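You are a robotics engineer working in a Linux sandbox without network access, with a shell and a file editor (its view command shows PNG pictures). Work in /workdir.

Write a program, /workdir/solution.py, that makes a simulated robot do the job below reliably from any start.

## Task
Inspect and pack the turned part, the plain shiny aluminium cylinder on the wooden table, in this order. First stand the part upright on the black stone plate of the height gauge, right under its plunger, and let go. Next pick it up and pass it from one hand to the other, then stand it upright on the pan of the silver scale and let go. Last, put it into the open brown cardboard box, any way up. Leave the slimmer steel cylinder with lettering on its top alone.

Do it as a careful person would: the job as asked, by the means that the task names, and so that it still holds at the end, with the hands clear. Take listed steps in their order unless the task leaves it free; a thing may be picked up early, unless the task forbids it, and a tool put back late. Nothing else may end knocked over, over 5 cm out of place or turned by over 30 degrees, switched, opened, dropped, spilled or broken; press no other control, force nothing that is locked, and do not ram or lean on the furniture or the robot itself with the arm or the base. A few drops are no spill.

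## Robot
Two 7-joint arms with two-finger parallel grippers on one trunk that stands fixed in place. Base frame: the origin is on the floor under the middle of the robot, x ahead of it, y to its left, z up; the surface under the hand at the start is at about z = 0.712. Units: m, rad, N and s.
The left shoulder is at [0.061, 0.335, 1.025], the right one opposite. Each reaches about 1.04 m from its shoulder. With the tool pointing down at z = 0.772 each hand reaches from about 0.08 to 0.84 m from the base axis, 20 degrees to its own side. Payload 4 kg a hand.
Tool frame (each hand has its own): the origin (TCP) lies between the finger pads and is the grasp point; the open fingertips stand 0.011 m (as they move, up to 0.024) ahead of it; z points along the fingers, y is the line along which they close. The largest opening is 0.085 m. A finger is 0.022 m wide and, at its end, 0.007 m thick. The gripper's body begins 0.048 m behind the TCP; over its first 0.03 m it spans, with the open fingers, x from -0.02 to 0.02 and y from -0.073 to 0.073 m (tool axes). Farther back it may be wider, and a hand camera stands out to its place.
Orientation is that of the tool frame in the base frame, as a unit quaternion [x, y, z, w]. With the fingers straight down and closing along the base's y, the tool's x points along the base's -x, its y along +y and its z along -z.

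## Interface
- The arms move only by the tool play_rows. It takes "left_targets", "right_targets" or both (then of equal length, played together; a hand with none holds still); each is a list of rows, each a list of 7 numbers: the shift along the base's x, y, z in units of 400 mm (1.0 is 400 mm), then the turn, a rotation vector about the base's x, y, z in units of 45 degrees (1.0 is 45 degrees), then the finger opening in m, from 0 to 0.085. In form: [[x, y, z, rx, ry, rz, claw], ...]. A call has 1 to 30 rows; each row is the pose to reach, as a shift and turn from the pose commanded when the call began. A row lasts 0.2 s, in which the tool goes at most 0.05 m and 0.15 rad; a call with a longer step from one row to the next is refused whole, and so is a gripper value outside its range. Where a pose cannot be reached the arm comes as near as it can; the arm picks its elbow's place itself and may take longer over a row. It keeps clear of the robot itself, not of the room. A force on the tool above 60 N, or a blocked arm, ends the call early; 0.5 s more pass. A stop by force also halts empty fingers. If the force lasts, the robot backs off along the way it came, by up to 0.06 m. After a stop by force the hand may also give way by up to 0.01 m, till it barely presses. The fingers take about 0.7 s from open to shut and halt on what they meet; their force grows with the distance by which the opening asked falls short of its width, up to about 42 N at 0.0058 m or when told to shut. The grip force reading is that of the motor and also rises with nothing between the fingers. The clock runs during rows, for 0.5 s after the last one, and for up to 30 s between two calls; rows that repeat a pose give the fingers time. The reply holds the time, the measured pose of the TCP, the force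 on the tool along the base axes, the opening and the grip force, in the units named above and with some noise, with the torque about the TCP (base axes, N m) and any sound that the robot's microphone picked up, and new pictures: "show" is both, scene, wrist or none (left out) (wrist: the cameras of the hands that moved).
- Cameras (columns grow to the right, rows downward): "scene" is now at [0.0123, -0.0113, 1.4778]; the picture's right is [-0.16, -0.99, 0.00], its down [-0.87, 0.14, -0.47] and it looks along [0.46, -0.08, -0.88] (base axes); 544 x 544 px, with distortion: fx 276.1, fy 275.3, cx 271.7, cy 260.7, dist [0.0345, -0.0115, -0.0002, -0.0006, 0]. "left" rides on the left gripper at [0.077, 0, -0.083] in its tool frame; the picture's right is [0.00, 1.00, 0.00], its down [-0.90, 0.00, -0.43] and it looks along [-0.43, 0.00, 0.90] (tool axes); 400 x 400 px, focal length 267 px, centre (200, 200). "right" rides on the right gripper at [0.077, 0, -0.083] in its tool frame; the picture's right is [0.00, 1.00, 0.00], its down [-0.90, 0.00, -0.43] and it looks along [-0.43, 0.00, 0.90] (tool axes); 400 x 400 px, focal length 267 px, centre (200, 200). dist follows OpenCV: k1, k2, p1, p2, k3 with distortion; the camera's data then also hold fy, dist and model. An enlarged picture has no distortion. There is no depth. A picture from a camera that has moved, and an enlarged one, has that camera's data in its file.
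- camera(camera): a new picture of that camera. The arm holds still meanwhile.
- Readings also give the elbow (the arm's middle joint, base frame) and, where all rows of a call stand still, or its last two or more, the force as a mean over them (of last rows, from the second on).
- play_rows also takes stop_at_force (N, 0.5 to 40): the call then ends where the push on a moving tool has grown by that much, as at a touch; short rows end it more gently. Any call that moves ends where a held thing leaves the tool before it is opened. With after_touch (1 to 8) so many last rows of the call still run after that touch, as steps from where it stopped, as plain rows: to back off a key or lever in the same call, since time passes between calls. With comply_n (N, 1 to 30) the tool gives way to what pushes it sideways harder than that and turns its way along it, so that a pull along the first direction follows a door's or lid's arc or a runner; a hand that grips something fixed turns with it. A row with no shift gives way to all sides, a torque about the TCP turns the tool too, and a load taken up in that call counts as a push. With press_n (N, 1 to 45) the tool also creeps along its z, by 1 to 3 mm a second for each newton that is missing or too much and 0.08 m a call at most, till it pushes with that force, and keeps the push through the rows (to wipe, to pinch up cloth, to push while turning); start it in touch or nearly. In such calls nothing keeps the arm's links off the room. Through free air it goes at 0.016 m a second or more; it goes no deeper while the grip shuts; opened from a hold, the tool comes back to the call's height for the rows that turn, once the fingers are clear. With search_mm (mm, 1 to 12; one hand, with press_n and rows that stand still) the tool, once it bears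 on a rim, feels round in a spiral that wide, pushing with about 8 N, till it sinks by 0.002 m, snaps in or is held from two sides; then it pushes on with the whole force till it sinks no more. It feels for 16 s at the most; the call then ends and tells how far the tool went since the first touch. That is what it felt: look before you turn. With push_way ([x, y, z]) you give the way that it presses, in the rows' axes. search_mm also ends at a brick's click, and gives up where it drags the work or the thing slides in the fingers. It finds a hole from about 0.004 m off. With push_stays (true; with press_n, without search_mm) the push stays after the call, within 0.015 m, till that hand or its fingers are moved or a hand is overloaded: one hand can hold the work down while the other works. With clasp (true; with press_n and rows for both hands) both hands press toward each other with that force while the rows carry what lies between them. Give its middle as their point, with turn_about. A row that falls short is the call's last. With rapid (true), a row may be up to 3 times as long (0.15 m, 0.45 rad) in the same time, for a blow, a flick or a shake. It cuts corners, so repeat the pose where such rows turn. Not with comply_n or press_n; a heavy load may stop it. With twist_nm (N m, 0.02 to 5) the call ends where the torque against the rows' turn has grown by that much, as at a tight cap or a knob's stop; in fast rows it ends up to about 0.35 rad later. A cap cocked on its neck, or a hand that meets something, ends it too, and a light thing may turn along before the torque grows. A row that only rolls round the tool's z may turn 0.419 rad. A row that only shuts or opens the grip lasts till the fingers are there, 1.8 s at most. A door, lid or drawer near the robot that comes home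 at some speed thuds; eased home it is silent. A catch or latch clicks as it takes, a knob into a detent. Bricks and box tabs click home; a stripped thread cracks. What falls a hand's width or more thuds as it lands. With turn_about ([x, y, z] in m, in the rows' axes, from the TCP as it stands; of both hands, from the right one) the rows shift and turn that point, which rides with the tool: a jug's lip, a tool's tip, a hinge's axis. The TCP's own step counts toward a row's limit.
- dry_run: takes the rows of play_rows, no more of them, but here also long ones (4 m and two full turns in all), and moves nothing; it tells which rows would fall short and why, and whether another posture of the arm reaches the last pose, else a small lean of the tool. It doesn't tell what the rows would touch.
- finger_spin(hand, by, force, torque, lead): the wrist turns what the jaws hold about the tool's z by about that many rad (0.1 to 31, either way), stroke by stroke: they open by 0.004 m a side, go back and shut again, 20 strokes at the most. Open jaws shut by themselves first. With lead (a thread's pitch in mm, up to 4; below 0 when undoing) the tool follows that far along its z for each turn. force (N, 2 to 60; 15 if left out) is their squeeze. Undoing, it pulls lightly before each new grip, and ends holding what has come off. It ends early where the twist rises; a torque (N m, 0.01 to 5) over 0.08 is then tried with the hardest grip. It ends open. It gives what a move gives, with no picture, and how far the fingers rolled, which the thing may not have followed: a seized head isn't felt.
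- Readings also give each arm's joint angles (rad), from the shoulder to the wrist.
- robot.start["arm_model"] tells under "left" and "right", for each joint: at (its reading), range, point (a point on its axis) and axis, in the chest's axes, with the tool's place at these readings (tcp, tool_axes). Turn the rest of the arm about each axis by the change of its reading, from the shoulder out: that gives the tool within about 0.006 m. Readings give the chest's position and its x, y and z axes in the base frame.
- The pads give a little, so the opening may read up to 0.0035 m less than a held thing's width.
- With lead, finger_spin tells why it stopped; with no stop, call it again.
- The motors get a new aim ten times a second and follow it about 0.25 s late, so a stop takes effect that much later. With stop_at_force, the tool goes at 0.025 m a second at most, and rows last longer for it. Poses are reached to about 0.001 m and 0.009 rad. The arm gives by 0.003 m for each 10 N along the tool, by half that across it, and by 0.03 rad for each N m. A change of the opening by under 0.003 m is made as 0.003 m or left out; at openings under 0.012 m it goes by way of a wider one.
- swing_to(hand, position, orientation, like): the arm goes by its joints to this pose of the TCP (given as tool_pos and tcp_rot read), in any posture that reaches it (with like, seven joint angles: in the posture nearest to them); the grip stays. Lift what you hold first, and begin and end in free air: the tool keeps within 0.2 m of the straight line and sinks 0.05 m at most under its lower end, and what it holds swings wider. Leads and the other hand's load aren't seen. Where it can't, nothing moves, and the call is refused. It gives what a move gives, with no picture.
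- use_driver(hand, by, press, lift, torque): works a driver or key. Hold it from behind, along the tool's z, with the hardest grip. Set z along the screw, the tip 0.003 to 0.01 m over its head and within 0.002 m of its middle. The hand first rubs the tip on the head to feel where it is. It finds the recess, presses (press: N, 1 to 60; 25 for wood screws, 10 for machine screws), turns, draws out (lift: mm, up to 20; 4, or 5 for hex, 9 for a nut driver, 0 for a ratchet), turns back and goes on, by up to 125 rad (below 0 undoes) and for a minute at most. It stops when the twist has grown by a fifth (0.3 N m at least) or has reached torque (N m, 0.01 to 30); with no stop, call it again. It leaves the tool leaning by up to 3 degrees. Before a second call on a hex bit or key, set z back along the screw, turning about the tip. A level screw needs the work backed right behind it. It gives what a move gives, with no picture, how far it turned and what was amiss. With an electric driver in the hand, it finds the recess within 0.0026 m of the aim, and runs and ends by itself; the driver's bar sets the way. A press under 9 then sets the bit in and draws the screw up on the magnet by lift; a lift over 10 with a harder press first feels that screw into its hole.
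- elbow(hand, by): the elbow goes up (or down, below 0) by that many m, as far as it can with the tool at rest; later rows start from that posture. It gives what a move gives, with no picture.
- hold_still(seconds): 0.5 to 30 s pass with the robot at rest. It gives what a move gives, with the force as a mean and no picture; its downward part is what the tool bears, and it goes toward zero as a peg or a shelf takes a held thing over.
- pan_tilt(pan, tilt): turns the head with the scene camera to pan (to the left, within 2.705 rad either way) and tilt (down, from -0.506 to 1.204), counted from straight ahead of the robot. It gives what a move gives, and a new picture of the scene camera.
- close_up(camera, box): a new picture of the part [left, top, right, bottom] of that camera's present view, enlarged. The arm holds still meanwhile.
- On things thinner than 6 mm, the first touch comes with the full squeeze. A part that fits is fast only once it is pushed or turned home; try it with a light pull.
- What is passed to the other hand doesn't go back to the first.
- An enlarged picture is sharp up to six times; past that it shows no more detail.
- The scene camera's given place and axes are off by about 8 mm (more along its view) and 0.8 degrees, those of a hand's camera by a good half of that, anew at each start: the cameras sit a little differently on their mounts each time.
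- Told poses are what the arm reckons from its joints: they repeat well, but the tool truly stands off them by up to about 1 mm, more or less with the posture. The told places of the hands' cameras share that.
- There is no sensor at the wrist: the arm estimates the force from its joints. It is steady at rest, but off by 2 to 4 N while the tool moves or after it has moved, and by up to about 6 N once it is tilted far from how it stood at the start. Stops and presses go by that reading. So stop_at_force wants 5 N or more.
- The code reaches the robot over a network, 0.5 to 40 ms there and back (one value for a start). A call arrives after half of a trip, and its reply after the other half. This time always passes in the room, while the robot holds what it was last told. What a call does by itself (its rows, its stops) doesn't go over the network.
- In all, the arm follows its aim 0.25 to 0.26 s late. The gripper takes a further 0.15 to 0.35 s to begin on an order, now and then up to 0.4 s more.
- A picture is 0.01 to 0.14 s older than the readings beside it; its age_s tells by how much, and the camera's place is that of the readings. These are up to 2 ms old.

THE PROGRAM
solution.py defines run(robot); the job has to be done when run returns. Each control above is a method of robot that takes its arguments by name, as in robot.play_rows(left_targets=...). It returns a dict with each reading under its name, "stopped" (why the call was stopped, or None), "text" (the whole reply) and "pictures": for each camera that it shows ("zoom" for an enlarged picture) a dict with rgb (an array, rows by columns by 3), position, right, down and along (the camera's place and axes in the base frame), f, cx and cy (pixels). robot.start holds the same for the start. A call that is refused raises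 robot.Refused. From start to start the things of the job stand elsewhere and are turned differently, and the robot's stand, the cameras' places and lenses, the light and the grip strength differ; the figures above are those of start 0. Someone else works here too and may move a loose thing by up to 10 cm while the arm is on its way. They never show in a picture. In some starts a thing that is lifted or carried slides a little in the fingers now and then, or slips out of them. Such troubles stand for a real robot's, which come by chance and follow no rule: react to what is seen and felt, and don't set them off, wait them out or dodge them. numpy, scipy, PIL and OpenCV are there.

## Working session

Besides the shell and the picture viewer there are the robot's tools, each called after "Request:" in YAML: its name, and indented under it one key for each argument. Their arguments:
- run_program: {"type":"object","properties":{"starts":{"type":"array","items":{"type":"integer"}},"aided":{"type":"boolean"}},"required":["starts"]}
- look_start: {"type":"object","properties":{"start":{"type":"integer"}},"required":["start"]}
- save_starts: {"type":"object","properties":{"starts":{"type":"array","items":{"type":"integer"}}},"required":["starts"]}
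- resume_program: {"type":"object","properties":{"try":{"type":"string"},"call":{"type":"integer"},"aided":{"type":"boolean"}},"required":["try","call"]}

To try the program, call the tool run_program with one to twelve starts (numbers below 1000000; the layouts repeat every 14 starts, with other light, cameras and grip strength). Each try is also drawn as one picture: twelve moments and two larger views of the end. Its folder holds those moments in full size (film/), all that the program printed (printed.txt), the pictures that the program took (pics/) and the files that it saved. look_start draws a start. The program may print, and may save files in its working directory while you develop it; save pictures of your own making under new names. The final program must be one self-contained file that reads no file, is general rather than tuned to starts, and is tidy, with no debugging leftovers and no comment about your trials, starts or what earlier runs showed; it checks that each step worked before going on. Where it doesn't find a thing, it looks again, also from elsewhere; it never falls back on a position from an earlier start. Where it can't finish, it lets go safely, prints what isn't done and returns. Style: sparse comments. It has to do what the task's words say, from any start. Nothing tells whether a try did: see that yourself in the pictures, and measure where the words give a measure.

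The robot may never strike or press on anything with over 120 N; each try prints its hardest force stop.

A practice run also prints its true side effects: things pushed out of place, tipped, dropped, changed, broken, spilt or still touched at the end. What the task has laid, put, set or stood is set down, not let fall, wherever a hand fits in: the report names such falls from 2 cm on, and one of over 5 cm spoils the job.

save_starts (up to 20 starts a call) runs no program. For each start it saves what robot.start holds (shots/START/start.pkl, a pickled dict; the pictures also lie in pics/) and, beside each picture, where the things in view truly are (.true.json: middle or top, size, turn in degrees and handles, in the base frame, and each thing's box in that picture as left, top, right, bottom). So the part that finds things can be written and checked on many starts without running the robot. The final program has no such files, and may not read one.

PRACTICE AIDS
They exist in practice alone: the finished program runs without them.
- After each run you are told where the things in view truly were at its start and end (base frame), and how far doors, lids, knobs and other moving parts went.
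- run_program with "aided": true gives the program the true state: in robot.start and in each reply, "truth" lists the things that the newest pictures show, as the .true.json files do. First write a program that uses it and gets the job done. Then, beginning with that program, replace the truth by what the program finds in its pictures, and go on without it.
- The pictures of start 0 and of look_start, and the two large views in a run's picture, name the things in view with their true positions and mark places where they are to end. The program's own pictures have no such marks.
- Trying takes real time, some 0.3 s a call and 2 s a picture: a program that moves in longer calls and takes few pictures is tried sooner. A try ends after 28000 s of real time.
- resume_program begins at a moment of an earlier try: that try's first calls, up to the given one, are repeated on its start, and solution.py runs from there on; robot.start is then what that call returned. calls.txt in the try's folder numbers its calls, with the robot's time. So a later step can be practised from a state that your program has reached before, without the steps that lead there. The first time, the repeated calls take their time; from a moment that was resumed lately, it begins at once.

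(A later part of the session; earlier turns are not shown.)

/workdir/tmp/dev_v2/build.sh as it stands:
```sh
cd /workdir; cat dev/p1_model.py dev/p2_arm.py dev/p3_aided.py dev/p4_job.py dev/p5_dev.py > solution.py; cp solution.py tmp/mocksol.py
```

```bash
cd /workdir; ls; wc -l dev/*.py; cat dev/build.sh; cat dev/p1_model.py dev/p2_arm.py
```

```text
dev
pics
runs
shots
solution.py
start0
tmp
   48 dev/base.py
   12 dev/brief.py
   28 dev/ex1.py
   24 dev/ex2.py
   32 dev/kin.py
    9 dev/l1.py
   17 dev/l2.py
   27 dev/l3.py
    7 dev/l4.py
   17 dev/l5.py
    5 dev/l6.py
    6 dev/meas.py
  116 dev/mock.py
    9 dev/mont.py
  278 dev/p1_model.py
  124 dev/p2_arm.py
   52 dev/p3_aided.py
  278 dev/p3_vision.py
  499 dev/p4_job.py
   38 dev/p5_dev.py
   33 dev/sab1.py
   20 dev/sab2.py
   15 dev/sab3.py
    9 dev/sheet.py
    8 dev/t1.py
   12 dev/t2.py
   24 dev/vlib.py
 1747 total
cd /workdir; cat dev/p1_model.py dev/p2_arm.py dev/p3_vision.py dev/p4_job.py > tmp/mocksol.py; cat tmp/mocksol.py dev/p5_dev.py $1 > solution.py
"""Gauge, hand over, weigh and pack the turned aluminium part."""
from collections import deque, namedtuple
from contextlib import suppress
from itertools import islice, product

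import cv2
import numpy as np
from scipy.ndimage import gaussian_filter, map_coordinates, maximum_filter1d, minimum_filter1d
from scipy.spatial import ConvexHull
from scipy.spatial.transform import Rotation

# Sizes in m. The gauge's own x runs from its free end to its column; the scale's keys lie at its +y.
TABLE = 0.712
PART_R, PART_H, CHAMFER = 0.0325, 0.068, 0.0016
MASTER_R = 0.025
PLATE = (0.15, 0.08, 0.04)
SCALE = (0.085, 0.11, 0.018)
BOX = (0.084, 0.047, 0.078)
BOX_FLOOR = 0.004
UNDER_PLUNGER = (0.0375, 0.0)
PLATE_REST = (-0.08, 0.0)
PAN = (0.0, -0.018)
TARE_KEY = (-0.055, 0.086)

PART_NAMES = ("part", "lying")
OPEN = 0.085
TRIES = 10
HANDOVER_HEIGHT = 0.064
TURNING_BACK = 0.008
UP = np.array([0.0, 0.0, 1.0])
RING = np.array([(np.cos(a), np.sin(a), 0) for a in np.arange(12) * np.pi / 6])

# Each solid: x, y, half length, half width, corner radius, foot and top over the thing's foot.
SOLIDS = {
    "part": [(0, 0, PART_R, PART_R, PART_R, 0, PART_H)],
    "lying": [(0, 0, PART_H / 2, PART_R, 0, 0, 2 * PART_R)],
    "master": [(0, 0, MASTER_R, MASTER_R, MASTER_R, 0, PART_H)],
    "scale": [(0, 0, SCALE[0], SCALE[1], 0.02, 0, SCALE[2] + 0.002)],
    "gauge": [(0, 0, PLATE[0], PLATE[1], 0, 0, PLATE[2]),
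              (0.038, 0, 0.019, 0.031, 0.005, 0.158, 0.228),
              (0.083, 0, 0.054, 0.02, 0, 0.137, 0.161),
              (0.115, 0, 0.014, 0.014, 0.014, 0, 0.24),
              (0.115, 0, 0.023, 0.023, 0.023, 0, 0.05)],
    "box": [(s * (BOX[0] - 0.002), 0, 0.002, BOX[1], 0, 0, BOX[2]) for s in (-1, 1)]
           + [(0, s * (BOX[1] - 0.002), BOX[0], 0.002, 0, 0, BOX[2]) for s in (-1, 1)],
}

Pose = namedtuple("Pose", "p R")


class Trouble(Exception):
    """A step did not work."""


class Place(namedtuple("Place", "x y yaw z", defaults=(0.0, TABLE))):
    """Where the foot of a thing stands."""

    @property
    def p(self):
        return np.array([self.x, self.y, self.z])

    def at(self, x, y, z=0.0):
        c, s = np.cos(self.yaw), np.sin(self.yaw)
        return np.stack(np.broadcast_arrays(self.x + c * x - s * y, self.y + s * x + c * y, self.z + z), -1)

    def local(self, points):
        return (points - self.p) @ yawed(self.yaw)


def yawed(angle):
    c, s = np.cos(angle), np.sin(angle)
    return np.array([[c, -s, 0], [s, c, 0], [0, 0, 1]])


def turned(rotvec):
    return Rotation.from_rotvec(rotvec).as_matrix()


def turn_between(a, b):
    return Rotation.from_matrix(b @ a.T).as_rotvec()


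def wrapped(angle):
    return (angle + np.pi) % (2 * np.pi) - np.pi


def level_gap(a, b):
    return np.linalg.norm((a - b)[..., :2], axis=-1)


def pointing(heading, pitch, camera_up=True):
    """Tool axes for fingers that point along a heading, pitched down, and close level."""
    z = np.array([np.cos(pitch), 0, -np.sin(pitch)])
    y = np.array([0.0, -1.0 if camera_up else 1.0, 0.0])
    return yawed(heading) @ np.column_stack([np.cross(y, z), y, z])


class Grip(namedtuple("Grip", "pitch camera_up height back", defaults=(0.0,))):
    """A way to hold the standing part."""

    def pose(self, foot, heading):
        return backed(Pose(foot + self.height * UP, pointing(heading, self.pitch, self.camera_up)), self.back)


SIDE_GRIP = Grip(np.radians(22), True, 0.024, 0.003)


def backed(pose, by):
    return Pose(pose.p - by * pose.R[:, 2], pose.R)


def raised(pose, by):
    return Pose(pose.p + by * UP, pose.R)


def between(poses, step=0.04, turn=0.13):
    """Evenly spaced poses on the straight legs through the given ones."""
    out = [poses[0]]
    for a, b in zip(poses, poses[1:]):
        shift, spin = b.p - a.p, turn_between(a.R, b.R)
        n = int(max(1, np.ceil(np.linalg.norm(shift) / step), np.ceil(np.linalg.norm(spin) / turn)))
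        out += [Pose(a.p + shift * i / n, turned(spin * i / n) @ a.R) for i in range(1, n + 1)]
    return out


def hand_balls(opening):
    """Balls (x, y, z, radius in tool axes) that cover a hand."""
    w = opening / 2
    balls = [(0, 0, z, r) for z, r in ((-0.068, 0.02), (-0.09, 0.022), (-0.135, 0.041), (-0.17, 0.042),
                                       (-0.21, 0.047), (-0.26, 0.047), (-0.31, 0.05))]
    balls += [(0.09, 0, -0.104, 0.02), (0.06, 0, -0.12, 0.012), (0.062, 0, -0.16, 0.02)]
    for s in (-1, 1):
        balls += [(x, s * (w + 0.004), z, 0.005) for x in (-0.006, 0.006) for z in (0.012, 0.0)]
        balls += [(0, s * (w + 0.006), -0.016, 0.011), (0, s * (w + 0.012), -0.035, 0.015),
                  (0, s * 0.035, -0.06, 0.02), (0, s * 0.035, -0.09, 0.02), (0.062, s * 0.03, -0.16, 0.02)]
        balls += [(0, s * 0.059, z, 0.015) for z in (-0.05, -0.07, -0.09)]
        balls += [(-0.044, s * 0.008, z, 0.012) for z in (-0.1, -0.116)]
    return np.array(balls)


def distance(points, things):
    """How far each point is from the nearest of the things."""
    nearest = np.full(points.shape[:-1], 9.0)
    for name, place in things.items():
        q = place.local(points)
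        for x, y, a, b, r, foot, top in SOLIDS[name]:
            dx, dy = np.abs(q[..., 0] - x) - a + r, np.abs(q[..., 1] - y) - b + r
            side = np.hypot(np.maximum(dx, 0), np.maximum(dy, 0)) + np.minimum(np.maximum(dx, dy), 0) - r
            over = np.maximum(foot - q[..., 2], q[..., 2] - top)
            gap = np.hypot(np.maximum(side, 0), np.maximum(over, 0)) + np.minimum(np.maximum(side, over), 0)
            nearest = np.minimum(nearest, gap)
    return nearest


def ground(things, points):
    """The height of what a part would stand on at these points."""
    level = np.full(np.shape(points)[:-1], TABLE)
    for name, size, top in (("gauge", PLATE, PLATE[2]), ("scale", SCALE, SCALE[2]), ("box", BOX, BOX_FLOOR)):
        if name in things:
            inside = (np.abs(things[name].local(points)[..., :2]) < size[:2]).all(-1)
            level = np.where(inside, TABLE + top, level)
    return level[()]


def beyond(things, points):
    """How far points lie outside the stretch between the things, which is sure to be table."""
    corners = [things[name].at(x * size[0], y * size[1])[:2] for x, y in product((-1, 1), repeat=2)
               for name, size in (("gauge", PLATE), ("scale", SCALE), ("box", BOX), ("master", (0.02, 0.02)))]
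    sides = ConvexHull(corners).equations
    return np.maximum(0, (points[..., :2] @ sides[:, :2].T + sides[:, 2]).max(-1))


def part_room(feet, things):
    """The room between the things and a part with its foot at each of these points."""
    body = np.vstack([PART_R * RING + z * UP for z in (0, PART_H / 2, PART_H)] + [0.5 * PART_R * RING, 0 * UP])
    return distance(feet[..., None, :] + body, things).min(-1)


def hand_room(poses, things, opening, lifts=0.0):
    """The room between a hand at each of the poses and the things or the table."""
    balls = hand_balls(opening)
    points = np.array([pose.p + balls[:, :3] @ pose.R.T for pose in poses]) + np.asarray(lifts)[..., None, None] * UP
    return (np.minimum(distance(points, things), points[..., 2] - TABLE) - balls[:, 3]).min(-1)


def clearance(poses, things, opening=OPEN):
    return hand_room(poses, things, opening).min()


class Chain:
    """The joints of one arm."""

    def __init__(self, model, chest):
        self.at, self.limits = np.array(model["at"]), np.array(model["range"])
        self.points = np.array(model["point"]) + chest
        self.axes = np.array([a / np.linalg.norm(a) for a in model["axis"]])
        self.cross = [np.cross(np.eye(3), a) for a in self.axes]
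        axes = Rotation.from_matrix(np.array(model["tool_axes"]).T).as_matrix()
        self.tool = Pose(np.array(model["tcp"]) + chest, axes)
        straight, points, axes = self.forward(np.zeros(7))
        self.shoulder, self.straight = points[1], straight.R
        self.lengths = np.diff([points[1, 2], points[3, 2], points[5, 2], straight.p[2]])
        self.signs = np.sign(axes[:, 1] + axes[:, 2])

    def forward(self, q):
        R, t, points, axes = np.eye(3), np.zeros(3), [], []
        for by, point, axis, k in zip(q - self.at, self.points, self.axes, self.cross):
            points.append(R @ point + t)
            axes.append(R @ axis)
            R = R @ (np.eye(3) + np.sin(by) * k + (1 - np.cos(by)) * k @ k)
            t = points[-1] - R @ point
        return Pose(R @ self.tool.p + t, R @ self.tool.R), np.array(points), np.array(axes)

    def solve(self, q, goal):
        """The posture next to q that reaches the goal, or None."""
        for _ in range(12):
            pose, points, axes = self.forward(q)
            miss = np.r_[goal.p - pose.p, 0.3 * turn_between(pose.R, goal.R)]
            if np.linalg.norm(miss) < 5e-4:
                return q
            J = np.hstack([np.cross(axes, pose.p - points), 0.3 * axes]).T
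            step = J.T @ np.linalg.solve(J @ J.T + 1e-4 * np.eye(6), miss)
            q = q + step * min(1, 0.3 / np.abs(step).max())
        return None

    def reaches(self, pose):
        return 0.29 < np.linalg.norm(backed(pose, self.lengths[2]).p - self.shoulder) < 0.70

    def postures(self, pose):
        """Postures for a pose, with the elbow up or out."""
        upper, fore, hand = self.lengths
        span = backed(pose, hand).p - self.shoulder
        far = np.linalg.norm(span)
        if not abs(upper - fore) < far < upper + fore:
            return
        way = span / far
        side = np.cross(UP, way) / np.hypot(*way[:2])
        lean = np.arccos((upper ** 2 + far ** 2 - fore ** 2) / (2 * upper * far))
        for swivel in np.sign(self.shoulder[1]) * np.array([0.45, 0.8, 0.1]):
            out = np.cos(swivel) * np.cross(way, side) + np.sin(swivel) * side
            u = np.cos(lean) * way + np.sin(lean) * out
            f = (span - upper * u) / fore
            hinge = np.cross(u, f) / np.linalg.norm(np.cross(u, f))
            arm = Rotation.from_matrix(np.column_stack([np.cross(hinge, u), hinge, u])).as_euler("ZYZ")
            forearm = np.column_stack([np.cross(hinge, f), hinge, f])
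            wrist = Rotation.from_matrix(forearm.T @ pose.R @ self.straight.T).as_euler("ZYZ")
            for joints in (wrist, wrist * [1, -1, 1] + [np.pi, 0, np.pi]):
                q = self.solve(wrapped(np.r_[arm, np.arccos(u @ f), joints] * self.signs), pose)
                if q is not None:
                    yield q

    def follow(self, q, poses, margin=0.12):
        """The postures along a path, or None where a joint would come near its stop."""
        track = []
        for pose in between(poses, 0.06, 0.2):
            q = self.solve(q, pose)
            if q is None or np.minimum(q - self.limits[:, 0], self.limits[:, 1] - q).min() < margin:
                return None
            track.append(q)
        return track

    def link_room(self, track, things):
        joints = np.array([self.forward(q)[1] for q in track])
        points = np.concatenate([joints[:, 3] + s * (joints[:, 5] - joints[:, 3]) for s in np.linspace(0, 1, 5)])
        return np.minimum(distance(points, things), points[:, 2] - TABLE).min() - 0.055

    def can_follow(self, q, poses, things):
        track = self.follow(q, poses)
        return bool(track) and self.link_room(track, things) > 0.03

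    def posture_for(self, poses, things):
        """A posture at the first pose from which the arm can follow all the others, or None."""
        if not all(self.reaches(pose) for pose in poses):
            return None
        for q in sorted(self.postures(poses[0]), key=lambda q: abs(q[4]) > 1.9):
            if self.can_follow(q, poses, things):
                return q
        return None


class NoWay(Trouble):
    """An arm finds no free way."""


class Arm:
    """Moves one hand and keeps its newest readings."""

    def __init__(self, robot, hand):
        self.robot, self.hand, self.reading = robot, hand, robot.start
        self.chain = Chain(robot.start["arm_model"][hand], np.array(robot.start["chest position"]))
        self.claw = OPEN
        self.hold = self.first_hold = None  # the middle of the held part's foot, in tool axes
        self.lost_at = None

    @property
    def pose(self):
        turn = Rotation.from_quat(self.reading[self.hand + "_tcp_rot"])
        return Pose(np.array(self.reading[self.hand + "_tool_pos"]), turn.as_matrix())

    @property
    def joints(self):
        return np.array(self.reading[self.hand + "_joint angles"])

    @property
    def opening(self):
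        return self.reading[self.hand + "_opening"]

    @property
    def foot(self):
        return self.pose.p + self.pose.R @ self.hold

    def bearing(self, point):
        way = point - self.chain.shoulder
        return np.arctan2(way[1], way[0])

    def has_part(self):
        return 2 * PART_R - 0.007 < self.opening < 2 * PART_R + 0.005

    def play(self, rows, **options):
        self.reading = self.robot.play_rows(**{self.hand + "_targets": rows}, show="none", **options)
        if self.reading["stopped"] and "as was asked" not in self.reading["stopped"]: DEBUG("STOPPED", self.reading["stopped"], self.opening)
        if self.hold is not None and not self.has_part():
            self.lost_at, self.hold = self.foot, None
            raise Trouble("the part slipped out of the %s hand" % self.hand)
        return self.reading["stopped"]

    def keep(self, foot):
        self.hold = self.first_hold = self.pose.R.T @ (foot - self.pose.p)

    def move(self, *poses, step=0.04, turn=0.13, touch=None):
        """Go straight through the poses. Returns whether a touch ended the move."""
        options = {"stop_at_force": touch} if touch else {}
        path = between([self.pose, *poses], step, turn)
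        for first in range(0, len(path) - 1, 30):
            base = path[first]
            rows = [np.r_[(pose.p - base.p) / 0.4, turn_between(base.R, pose.R) / (np.pi / 4), self.claw].tolist()
                    for pose in path[first + 1:first + 31]]
            stopped = self.play(rows, **options)
            if stopped and touch and "left the tool" not in stopped:
                return True
            if stopped:
                raise Trouble("the %s arm was stopped: %s" % (self.hand, stopped))
        if np.linalg.norm(self.pose.p - poses[-1].p) > 0.012:
            raise Trouble("the %s arm fell short" % self.hand)
        return False

    def set_fingers(self, opening):
        self.claw = opening
        self.play([[0, 0, 0, 0, 0, 0, opening]] * 3)

    def let_go(self, opening=OPEN):
        self.hold = None
        for _ in range(3):
            self.set_fingers(opening)
            if self.opening > opening - 0.004:
                return
        raise Trouble("the %s hand does not open" % self.hand)

    def ways_up(self, pose, posture, things):
        """Straight ways from a pose into free air, each as its cost, last pose and last posture."""
        ways = [(0, pose, posture)]
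        tightest = min(0.02, clearance([pose], things) - 0.002)
        for rise, back, tip in product((0.06, 0.12, 0.2, 0.3), (0, 0.1), (0, 0.7)):
            end = Pose(backed(pose, back).p + rise * UP, turned(tip * np.cross(UP, pose.R[:, 2])) @ pose.R)
            track = clearance(between([pose, end], 0.02), things) > tightest and self.chain.follow(posture, [pose, end], 0)
            if track:
                ways.append((rise + back + 0.2 * tip, end, track[-1]))
        return ways

    def swings(self, start, goal, posture, things):
        """Free swings between the ways up from two poses, each as its first pose, last pose and last posture."""
        pairs = product(self.ways_up(start, self.joints, things), self.ways_up(goal, posture, things))
        pairs = sorted(pairs, key=lambda pair: pair[0][0] + pair[1][0])
        for margin, ((_, out, first), (_, end, last)) in product((0.05, 0.025), pairs):
            track = np.linspace(first, last, 25)
            swing = [self.chain.forward(q)[0] for q in track]
            if clearance(swing, things) > margin and self.chain.link_room(track, things) > margin:
                yield out, end, last

    def travel(self, path, posture, things):
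        """Bring the empty hand to the start of a path, over whatever stands between."""
        start, goal = self.pose, path[0]
        tightest = min(0.02, clearance([start, goal], things) - 0.002)
        if (np.linalg.norm(goal.p - start.p) < 0.2 and np.linalg.norm(turn_between(start.R, goal.R)) < 0.7
                and clearance(between([start, goal], 0.01), things) > tightest
                and self.chain.can_follow(self.joints, [start, *path], things)):
            self.move(goal, step=0.03)
            return
        for out, end, like in islice(self.swings(start, goal, posture, things), 4):
            if out is not start:
                self.move(out)
            try:
                self.reading = self.robot.swing_to(hand=self.hand, position=end.p.tolist(), like=like.tolist(),
                                                   orientation=Rotation.from_matrix(end.R).as_quat().tolist())
            except self.robot.Refused as why:
                DEBUG("refused", why)
                self.move(start)
                continue
            self.move(goal)
            return
        DEBUG("no way", start, self.joints, goal, posture, dict(things))
        raise NoWay("no free way for the %s arm" % self.hand)
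```

```bash
cd /workdir; cat dev/p4_job.py
```

```text
class Job:
    def __init__(self, robot):
        self.robot = robot
        self.left, self.right = Arm(robot, "left"), Arm(robot, "right")
        self.eyes = Eyes(robot)
        self.things = self.eyes.things
        self.over_pan = None
        self.lost = False

    @property
    def others(self):
        return {name: place for name, place in self.things.items() if name not in PART_NAMES}

    @property
    def part_names(self):
        return [name for name in PART_NAMES if name in self.things]

    # Planning

    def route(self, start, goal, hold):
        """Poses that carry the part as low as is safe, round what it must not fall on, or None."""
        shift = (goal.p - start.p) * [1, 1, 0]
        across = np.cross(UP, shift) / max(np.linalg.norm(shift), 1e-6)
        half = turned(turn_between(start.R, goal.R) / 2) @ start.R
        spared = self.things["master"].p, self.things["scale"].at(*TARE_KEY)
        heights = np.arange(0.016, 0.15, 0.006)
        for margin in (0.015, 0.004):
            found = []
            for detour in (0, 0.06, -0.06, 0.12, -0.12, 0.18, -0.18):
                line = between([start, Pose((start.p + goal.p) / 2 + detour * across, half), goal], 0.025, 0.12)
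                feet = np.array([pose.p + pose.R @ hold for pose in line])
                lifts = TABLE + heights[:, None] - feet[:, 2]
                free = np.minimum(part_room(feet + lifts[..., None] * UP, self.others),
                                  hand_room(line, self.others, 2 * PART_R, lifts)) > margin
                level = minimum_filter1d(maximum_filter1d(free.argmax(0), 7), 5)
                chosen = level, np.arange(len(line))
                if free[chosen].all():
                    risk = sum(level_gap(feet, spot) < PART_R + 0.03 for spot in spared) + 20 * beyond(self.things, feet)
                    cost = (0.03 + heights[level] + 0.1 * risk).sum() + 0.1 * abs(detour)
                    found.append((cost, list(map(raised, line, lifts[chosen]))))
            if found:
                return min(found, key=lambda f: f[0])[1]
        return None

    def is_flat_under(self, foot):
        """Whether the part, let down from here, would stand squarely."""
        levels = ground(self.things, foot + 0.8 * PART_R * RING)
        return np.ptp(levels) < 0.001 and part_room(np.r_[foot[:2], levels[0] + 0.012], self.others) > 0.006

    def approach_room(self, pose, length, opening=OPEN):
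        return clearance(between([backed(pose, length), pose], 0.015), self.others, opening)

    def top_grips(self, arm, goal, headings, height):
        """Paths, with their postures, on which a hand takes the part from above and brings it to the goal."""
        foot = self.things["part"].p
        turns = np.radians([0, 25, -25, 50, -50, 75, -75, 100, -100, 130, -130, 155, -155, 180])
        for room, pitch, camera_up in product((0.02, 0.004), np.radians([90, 75, 60, 50]), (True, False)):
            grip = Grip(pitch, camera_up, height)
            ends = [grip.pose(goal, heading) for heading in headings]
            ends = [end for end in ends if arm.chain.reaches(end) and arm.chain.reaches(raised(end, 0.08))
                    and self.approach_room(end, 0.08) > 0.008]
            for heading in np.r_[arm.bearing(foot) + turns, headings]:
                pose = grip.pose(foot, heading)
                if not ends or not arm.chain.reaches(pose) or self.approach_room(pose, 0.14) < room:
                    continue
                for end in sorted(ends, key=lambda end: np.linalg.norm(turn_between(pose.R, end.R)))[:3]:
                    path = [backed(pose, 0.14), pose, raised(pose, 0.06), raised(end, 0.08), end]
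                    if arm.chain.posture_for(path, self.others) is None:
                        continue
                    path[2:4] = self.route(pose, end, pose.R.T @ (foot - pose.p)) or []
                    posture = arm.chain.posture_for(path, self.others) if len(path) > 3 else None
                    if posture is not None:
                        DEBUG("top grip", arm.hand, np.degrees([pitch, heading]), camera_up, room, posture)
                        yield path, posture
                        break

    def slide_way(self, foot, spot):
        """The part's way over the plate to a spot on it, first back from the column if it stands beside that."""
        gauge = self.things["gauge"]
        x, y, _ = gauge.local(foot)
        return [gauge.at(min(x, UNDER_PLUNGER[0]), y, PLATE[2]), gauge.at(*spot, PLATE[2])]

    def side_grips(self):
        """Paths, with their postures, on which the left hand takes the part low from the side, on the plate."""
        gauge, foot = self.things["gauge"], self.things["part"].p
        if abs(foot[2] - gauge.z - PLATE[2]) > 0.005:
            return
        places = foot, *self.slide_way(foot, UNDER_PLUNGER), gauge.at(*PLATE_REST, PLATE[2])
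        for heading in gauge.yaw + np.radians([-35, -45, -20, -55, 0, -70, 20, -90, 40, 60, 90]):
            pose, corner, under, rest = (SIDE_GRIP.pose(place, heading) for place in places)
            path = [backed(pose, 0.09), pose, corner, under, backed(under, 0.09), under, rest]
            if clearance(between(path, 0.015), self.others) > 0.003:
                posture = self.left.chain.posture_for(path, self.others)
                if posture is not None:
                    DEBUG("side grip", np.degrees(heading), posture)
                    yield path, posture

    def meeting(self):
        """The left hand's pose for the hand-over, and the right hand's path from there to the scale."""
        left, right = self.left, self.right
        pan = self.things["scale"].at(*PAN, SCALE[2])
        start, hold, here = left.pose, left.hold, left.foot
        spots = np.array([(x, y, TABLE) for x in np.arange(0.36, 0.78, 0.03) for y in np.arange(-0.21, 0.25, 0.03)])
        cost = level_gap(spots, here) + level_gap(spots, pan) + 5 * np.maximum(0, 0.11 - distance(spots, self.others))
        for spot in spots[np.argsort(cost)]:
            for height, heading, pitch in product((0.05, 0.075, 0.1), np.radians([-70, -90, -50]), np.radians([62, 52])):
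                foot = spot + height * UP
                R = pointing(heading, SIDE_GRIP.pitch)
                grip = Grip(pitch, False, HANDOVER_HEIGHT)
                give, take = Pose(foot - R @ hold, R), grip.pose(foot, heading + np.pi)
                if not (left.chain.reaches(give) and right.chain.reaches(take)):
                    continue
                if min(self.approach_room(give, 0.1), self.approach_room(take, 0.12)) < 0.02:
                    continue
                there = self.route(start, give, hold)
                if not there or not left.chain.can_follow(left.joints, [start, *there, give, backed(give, 0.1)], self.others):
                    continue
                for turn in np.radians([30, 45, 15, 60]):
                    end = grip.pose(pan, right.bearing(pan) + turn)
                    onward = right.chain.reaches(end) and self.route(take, end, take.R.T @ (foot - take.p))
                    path = [backed(take, 0.12), take, *(onward or []), end]
                    posture = right.chain.posture_for(path, self.others) if onward else None
                    if posture is not None:
                        DEBUG("meeting", foot, np.degrees([heading, pitch, turn]), posture)
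                        return give, path, posture
        raise Trouble("the hands find no place to meet")

    def turning_grips(self, arm):
        """Paths, with their postures, on which a hand takes the lying part and stands it up on bare table."""
        lying = self.things["lying"]
        middle = lying.p + PART_R * UP
        spots = self.free_spots(middle, 0.03)[:60:6] + PART_H / 2 * UP
        turns = np.radians([0, 30, -30, 60, -60, 90, -90, 120, -120, 150, -150])
        for top, room, lean, pitch, camera_up in product(lying.yaw + np.array([0, np.pi]), (0.012, 0.005), (0, 0.25, -0.25),
                                                         np.radians([55, 65, 45, 75, 35]), (False, True)):
            axis = yawed(top)[:, 0]
            pose = backed(Pose(middle, turned(lean * axis) @ pointing(top + np.pi, pitch, camera_up)), TURNING_BACK)
            if not arm.chain.reaches(pose) or self.approach_room(pose, 0.14) < room:
                continue
            upright = turned(np.cross(axis, UP) * np.pi / 2) @ pose.R
            for spot, turn, lift in product(spots, turns, (0.035, 0.07, 0.11)):
                end = backed(Pose(spot, yawed(turn) @ upright), TURNING_BACK)
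                path = [backed(pose, 0.14), pose, raised(pose, lift), raised(end, lift), end, backed(end, 0.09)]
                if (arm.chain.reaches(end) and distance(np.linspace(middle, spot, 12) + lift * UP, self.others).min() > 0.052
                        and clearance(between(path[2:]), self.others) > room):
                    posture = arm.chain.posture_for(path, self.others)
                    if posture is not None:
                        DEBUG("turning grip", top, room, lean, np.degrees([pitch, turn]), camera_up, lift, spot)
                        yield path, posture
                        break

    def free_spots(self, near, room):
        """Places on bare table with that much room around the part, nearest first."""
        spots = feet_of(grid(Place(*near[:2]), (0.24, 0.24, 0, 0), (0.02, 0.02, 0, 0)))
        spots = spots[(distance(spots, self.others) > PART_R + room) & (beyond(self.things, spots) == 0)]
        return spots[np.argsort(level_gap(spots, near))]

    # Moves

    def go(self, arm, poses):
        """Take an empty hand to the first of the poses that it can get to."""
        for pose in poses:
            posture = arm.chain.posture_for([pose], self.things)
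            if posture is not None and clearance([pose], self.things) > 0.04:
                with suppress(NoWay):
                    return arm.travel([pose], posture, self.things)
        raise NoWay("no free way for the %s arm" % arm.hand)

    def approach(self, arm, plans):
        """Take an empty hand to the start of the first planned path that it can get to. Returns that path."""
        for path, posture in islice(plans, 6):
            for by_way_of_park in (False, True):
                with suppress(NoWay):
                    if by_way_of_park:
                        self.park(arm)
                    arm.travel(path, posture, self.things)
                    return path
        raise Trouble("the %s hand finds no grip on the part" % arm.hand)

    def park(self, arm):
        side = np.sign(arm.chain.shoulder[1])
        spot = np.array([0.4, 0.5 * side, 1.08])
        if np.linalg.norm(arm.pose.p - spot) > 0.02:
            self.go(arm, [Pose(spot, pointing(heading * side, np.pi / 2)) for heading in (0.3, -1.2, 1.8)])

    def look_down(self, arm, point, height, pitches=(60, 75, 45, 30)):
        axes = [pointing(arm.bearing(point) + turn, pitch) for pitch, turn
                in product(np.radians(pitches), np.radians([0, 30, -30, 60, -60, 90, -90, 135, -135]))]
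        self.go(arm, [backed(Pose(point, R), height) for R in axes])
        return self.eyes.view(arm)

    def sweep(self):
        """Views of the table from both hands."""
        views = []
        for arm, side in ((self.left, 1), (self.right, -1)):
            for x, y in ((0.42, 0.35), (0.7, 0.35), (0.7, 0.05), (0.42, 0.05)):
                with suppress(Trouble):
                    views.append(self.look_down(arm, np.array([x, side * y, TABLE + 0.2]), 0.2))
            self.park(arm)
        return views

    def views_of(self, arm, name):
        """Close views of a thing, one by one: from above, or from the side if it stands under the gauge's head."""
        foot = self.things[name].p
        hidden = name in PART_NAMES and distance(foot + 0.14 * UP, self.others) < 0.02
        for pitches in [(25, 35, 45), (40, 15)] if hidden else [(60, 75, 45, 30), (90, 40)]:
            yield self.look_down(arm, foot + 0.04 * UP, 0.24, pitches)

    def inspect(self, arm, name):
        """Measure a thing from close by, and rule its place out if it is not there."""
        with suppress(NoWay):
            for view in self.views_of(arm, name):
                if self.eyes.measure(view, name, 0.4) or name == "part" and self.eyes.measure_toppled(view):
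                    return self.eyes.turn_scale(view) if name == "scale" else None
        self.eyes.ruled_out.append((name, self.things.pop(name)))
        raise Trouble("the %s is not where it seemed to be" % name)

    def look(self, arm, name):
        return self.eyes.measure(self.eyes.view(arm), name)

    def close_in(self, arm, pose, name, strict):
        """Bring the fingers round the part and shut them, steering by sight. Returns whether they hold it."""
        for back, leeway in ((0.06, 0.015), (0, 0.008), (None, 0.004)):
            before = self.things[name]
            seen = self.look(arm, name)
            if not seen or np.linalg.norm(seen.p - before.p) > leeway:
                DEBUG("take again", strict, seen and seen.p - before.p)
                if strict:
                    return False
                seen = self.things[name] = before
            pose = Pose(pose.p + seen.p - before.p, pose.R)
            if back is not None and arm.move(backed(pose, back), step=0.02 if back else 0.005, touch=None if back else 10):
                return False
        arm.set_fingers(0.0)
        DEBUG("grip", arm.opening, arm.reading[arm.hand + "_grasp_force"])
        if not arm.has_part():
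            arm.let_go()
        return arm.has_part()

    def take(self, arm, plans, name="part"):
        """Grip the part, which may have been moved or may lean on an edge. Returns the planned path."""
        strict = name == "part"
        for _ in range(4):
            path = self.approach(arm, plans())
            planned = self.things[name]
            if self.close_in(arm, path[1], name, strict):
                arm.keep(self.things.pop(name).p)
                return path
            arm.move(Pose(path[0].p, arm.pose.R), step=0.02)
            self.things[name] = planned
            if not (self.look(arm, name) or any(self.eyes.measure(view, name, 0.4) for view in self.views_of(arm, name))):
                raise Trouble("the part is not where it was")
            strict = name == "part" and level_gap(self.things[name].p, planned.p) > 0.012
        raise Trouble("the %s hand could not grip the part" % arm.hand)

    def check_hold(self, arm, slack=0.01):
        if not self.eyes.measure_hold(arm) or np.linalg.norm(arm.hold - arm.first_hold) > slack:
            raise Trouble("the part has slid in the %s hand" % arm.hand)

    def carry(self, arm, foot, R):
        """Bring the held part over a place. Pauses to check the hold, but not over an edge."""
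        hold = arm.hold
        route = self.route(arm.pose, Pose(foot - R @ hold, R), hold)
        if not route:
            raise Trouble("no free way for the part")
        flat = [self.is_flat_under(pose.p + pose.R @ hold) for pose in route] + [False]
        leg = []
        for i, pose in enumerate(route):
            leg.append(Pose(pose.p + pose.R @ (hold - arm.hold), pose.R))
            if i == len(route) - 1 or (flat[i] and (i == 0 or len(leg) > 2 or not flat[i + 1])):
                arm.move(*leg, step=0.03)
                self.check_hold(arm)
                leg = []

    def lower(self, arm, level):
        """Lower the held part till it bears on something. Returns whether that was felt."""
        down = raised(arm.pose, level - arm.foot[2])
        if arm.pose.p[2] > down.p[2] + 0.004 and arm.move(raised(down, 0.004), step=0.005, touch=9):
            return True
        return arm.move(raised(down, -0.012), step=0.001, touch=7)

    def release(self, arm, opening=OPEN):
        foot = arm.foot
        self.things["part"] = Place(*foot[:2], 0.0, ground(self.things, foot))
        arm.let_go(opening)

    def set_down(self, arm, foot, opening=OPEN):
        """Stand the held part at the place that it hangs over, and let go."""
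        arm.move(Pose(arm.pose.p + (foot - arm.foot) * [1, 1, 0], arm.pose.R))
        for _ in range(2):
            touched = self.lower(arm, foot[2])
            self.check_hold(arm, 0.04)
            DEBUG("set down", touched, arm.foot - foot)
            if abs(arm.foot[2] - foot[2]) < 0.005:
                self.release(arm, opening)
                return
        raise Trouble("the part did not come to rest where it should")

    def slide(self, spot):
        """Slide the part over the plate, so that it meets only the plunger's tapered tip."""
        arm = self.left
        pose, foot = arm.pose, arm.foot
        way = [Pose(pose.p + (to - foot) * [1, 1, 0] + 0.001 * UP, pose.R) for to in self.slide_way(foot, spot)]
        if arm.move(*way, step=0.005, touch=15):
            raise Trouble("the part caught on the gauge")

    def confirm(self, arm, foot, within):
        """Draw the hand back and see whether the part stands by itself at its place."""
        arm.move(backed(arm.pose, 0.09), step=0.015)
        self.robot.hold_still(seconds=1.5)
        part = self.look(arm, "part")
        DEBUG("confirm", part and part.p - foot)
        return part and np.linalg.norm(part.p - foot) < within

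    def stand_up(self, arm):
        path = self.take(arm, lambda: self.turning_grips(arm), "lying")
        arm.move(*path[2:4], step=0.02, turn=0.1)
        arm.keep(backed(arm.pose, -TURNING_BACK).p - PART_H / 2 * UP)
        self.check_hold(arm, 0.02)
        self.set_down(arm, np.r_[arm.foot[:2], TABLE])
        arm.move(backed(arm.pose, 0.09), step=0.02)

    def bring(self, arm, goal, headings=None, height=0.043):
        """Take the part from above, wherever it is, and carry it over the goal."""
        if headings is None:
            headings = arm.bearing(goal) + np.radians([0, -20, 20, -40, 40, -60, 60])
        if "lying" in self.things:
            self.stand_up(arm)
        path = self.take(arm, lambda: self.top_grips(arm, goal, headings, height))
        self.carry(arm, goal, path[-1].R)

    def take_from_side(self):
        """Grip the part low from the side, first standing it on the free end of the plate if need be."""
        arm = self.left
        if "lying" in self.things or not any(self.side_grips()):
            rest = self.things["gauge"].at(*PLATE_REST, PLATE[2])
            self.bring(arm, rest)
            self.set_down(arm, rest)
            arm.move(backed(arm.pose, 0.09), step=0.02)
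        self.take(arm, self.side_grips)
        self.check_hold(arm, 0.007)

    def put_down(self, arm):
        """Stand a part that is badly held on the nearest flat place that has room for the hand."""
        self.eyes.measure_hold(arm)
        start, foot = arm.pose, arm.foot
        below = [np.r_[foot[:2], ground(self.things, foot)]] if self.is_flat_under(foot) else []
        for spot in below + list(self.free_spots(foot, 0.02)):
            goal = Pose(start.p + spot - foot, start.R)
            if self.approach_room(goal, 0.09, 0.08) > 0.002:
                route = self.route(start, goal, arm.hold) if level_gap(spot, foot) > 0 else [start]
                if route and arm.chain.follow(arm.joints, [start, *route, goal], 0):
                    arm.move(*route, step=0.03)
                    break
        level = ground(self.things, arm.foot)
        if not self.lower(arm, level) and level > TABLE:
            self.lower(arm, TABLE)
        self.release(arm, 0.08)

    def clear_hands(self):
        """Let go of the part safely, and draw both hands back."""
        for arm in (self.right, self.left):
            try:
                arm.set_fingers(arm.claw)
                if arm.hold is not None:
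                    self.put_down(arm)
            except Trouble:
                if arm.hold is not None:
                    self.lower(arm, TABLE)
                    self.release(arm, 0.08)
            if arm.lost_at is not None:
                self.things["part"] = Place(*arm.lost_at[:2], 0.0, ground(self.things, arm.lost_at))
                arm.lost_at = None
            if arm.claw < 0.08:
                arm.let_go(0.08)
            feet = [self.left.foot] if self.left.hold is not None else [self.things[name].p for name in self.part_names]
            if any(np.linalg.norm(foot + 0.04 * UP - arm.pose.p) < 0.08 for foot in feet):
                arm.move(backed(arm.pose, 0.09), step=0.01, touch=20)
            arm.let_go()

    # The steps of the job

    def look_round(self):
        """Find everything from the head, then measure each thing from close by."""
        self.park(self.left)
        self.park(self.right)
        views = self.eyes.overview() + (self.sweep() if self.lost else [])
        self.lost = True
        self.eyes.survey(views)
        on_right = self.things["part"].y < -0.1
        for name in ["box", "scale"] + ["part"] * int(on_right):
            self.inspect(self.right, name)
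        self.park(self.right)
        for name in ["gauge", "master"] + ["part"] * int(not on_right):
            self.inspect(self.left, name)
        self.lost = False
        self.eyes.ruled_out.clear()

    def gauge(self):
        self.take_from_side()
        self.slide(UNDER_PLUNGER)
        self.release(self.left)
        if not self.confirm(self.left, self.things["gauge"].at(*UNDER_PLUNGER, PLATE[2]), 0.006):
            raise Trouble("the part is not under the plunger")

    def hand_over(self):
        left, right = self.left, self.right
        self.take_from_side()
        self.slide(PLATE_REST)
        self.check_hold(left)
        give, path, posture = self.meeting()
        right.travel(path, posture, self.others)
        meet = give.p + give.R @ left.hold
        self.carry(left, meet, give.R)
        left.move(Pose(meet - give.R @ left.hold, give.R), step=0.015)
        right.move(backed(path[1], 0.05), step=0.02)
        self.check_hold(left)
        if right.move(Pose(path[1].p + left.foot - meet, path[1].R), step=0.005, touch=9):
            raise Trouble("the right hand met something")
        self.check_hold(left, 0.012)
        right.set_fingers(0.0)
        if not right.has_part():
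            raise Trouble("the right hand missed the part")
        right.keep(left.foot)
        left.let_go()
        left.move(backed(left.pose, 0.1), step=0.015)
        right.set_fingers(0.0)
        self.over_pan = path[-1].R

    def weigh(self):
        arm = self.right
        pan = self.things["scale"].at(*PAN, SCALE[2])
        if arm.hold is None:
            self.park(self.left)
            self.bring(arm, pan)
        else:
            self.check_hold(arm)
            self.carry(arm, pan, self.over_pan)
        if self.eyes.has_moved(self.eyes.view(arm), "scale"):
            raise Trouble("the scale has been moved")
        self.set_down(arm, pan)
        if not self.confirm(arm, pan, 0.025):
            raise Trouble("the part is not on the pan")

    def pack(self):
        arm, box = self.right, self.things["box"]
        self.park(self.left)
        floor = box.at(0, 0, BOX_FLOOR)
        headings = box.yaw + np.radians([90, -90, 75, 105, -75, -105])
        height = 0.058 if self.is_packed() else 0.049
        if self.is_packed() and ("lying" in self.things or not any(self.top_grips(arm, floor, headings, height))):
            print("The part is in the box as it fell; no hand fits round it.")
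            return
        self.bring(arm, floor, headings, height)
        if self.eyes.has_moved(self.eyes.view(arm), "box"):
            raise Trouble("the box has been moved")
        self.set_down(arm, floor, 0.08)
        arm.move(raised(arm.pose, 0.05), step=0.01)
        arm.move(backed(arm.pose, 0.05), step=0.02)
        arm.let_go()
        view = self.look_down(arm, floor + 0.04 * UP, 0.24)
        if not (self.eyes.measure(view, "box") and self.eyes.measure(view, "part") and self.is_packed()):
            raise Trouble("the part is not in the box")

    def is_packed(self):
        inside = [self.things["box"].local(self.things[name].p) for name in self.part_names]
        return any(abs(x) < BOX[0] and abs(y) < BOX[1] for x, y, _ in inside)

    def attempt(self, step, first):
        """Do a step; after any trouble, free the hands and look round before the next go. Returns whether it worked."""
        for again in range(TRIES):
            try:
                if again:
                    self.clear_hands()
                if again or first:
                    self.look_round()
                step()
                return True
            except (Trouble, self.robot.Refused) as why:
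                DEBUG("TROUBLE", why, self.left.reading["time"], self.right.reading["time"])
                print("Trouble:", why)
        return False

    def withdraw(self):
        for action in (self.clear_hands, lambda: self.park(self.right), lambda: self.park(self.left)):
            with suppress(Trouble, self.robot.Refused):
                action()


def run(robot):
    job = Job(robot)
    steps = [(job.gauge, "stood under the plunger"), (job.hand_over, "passed to the other hand"),
             (job.weigh, "stood on the scale"), (job.pack, "put into the box")]
    while steps and job.attempt(steps[0][0], first=not job.things):
        steps.pop(0)
    job.withdraw()
    print("Not done: the part was not " + ", nor ".join(name for _, name in steps) if steps else "Done.")
```

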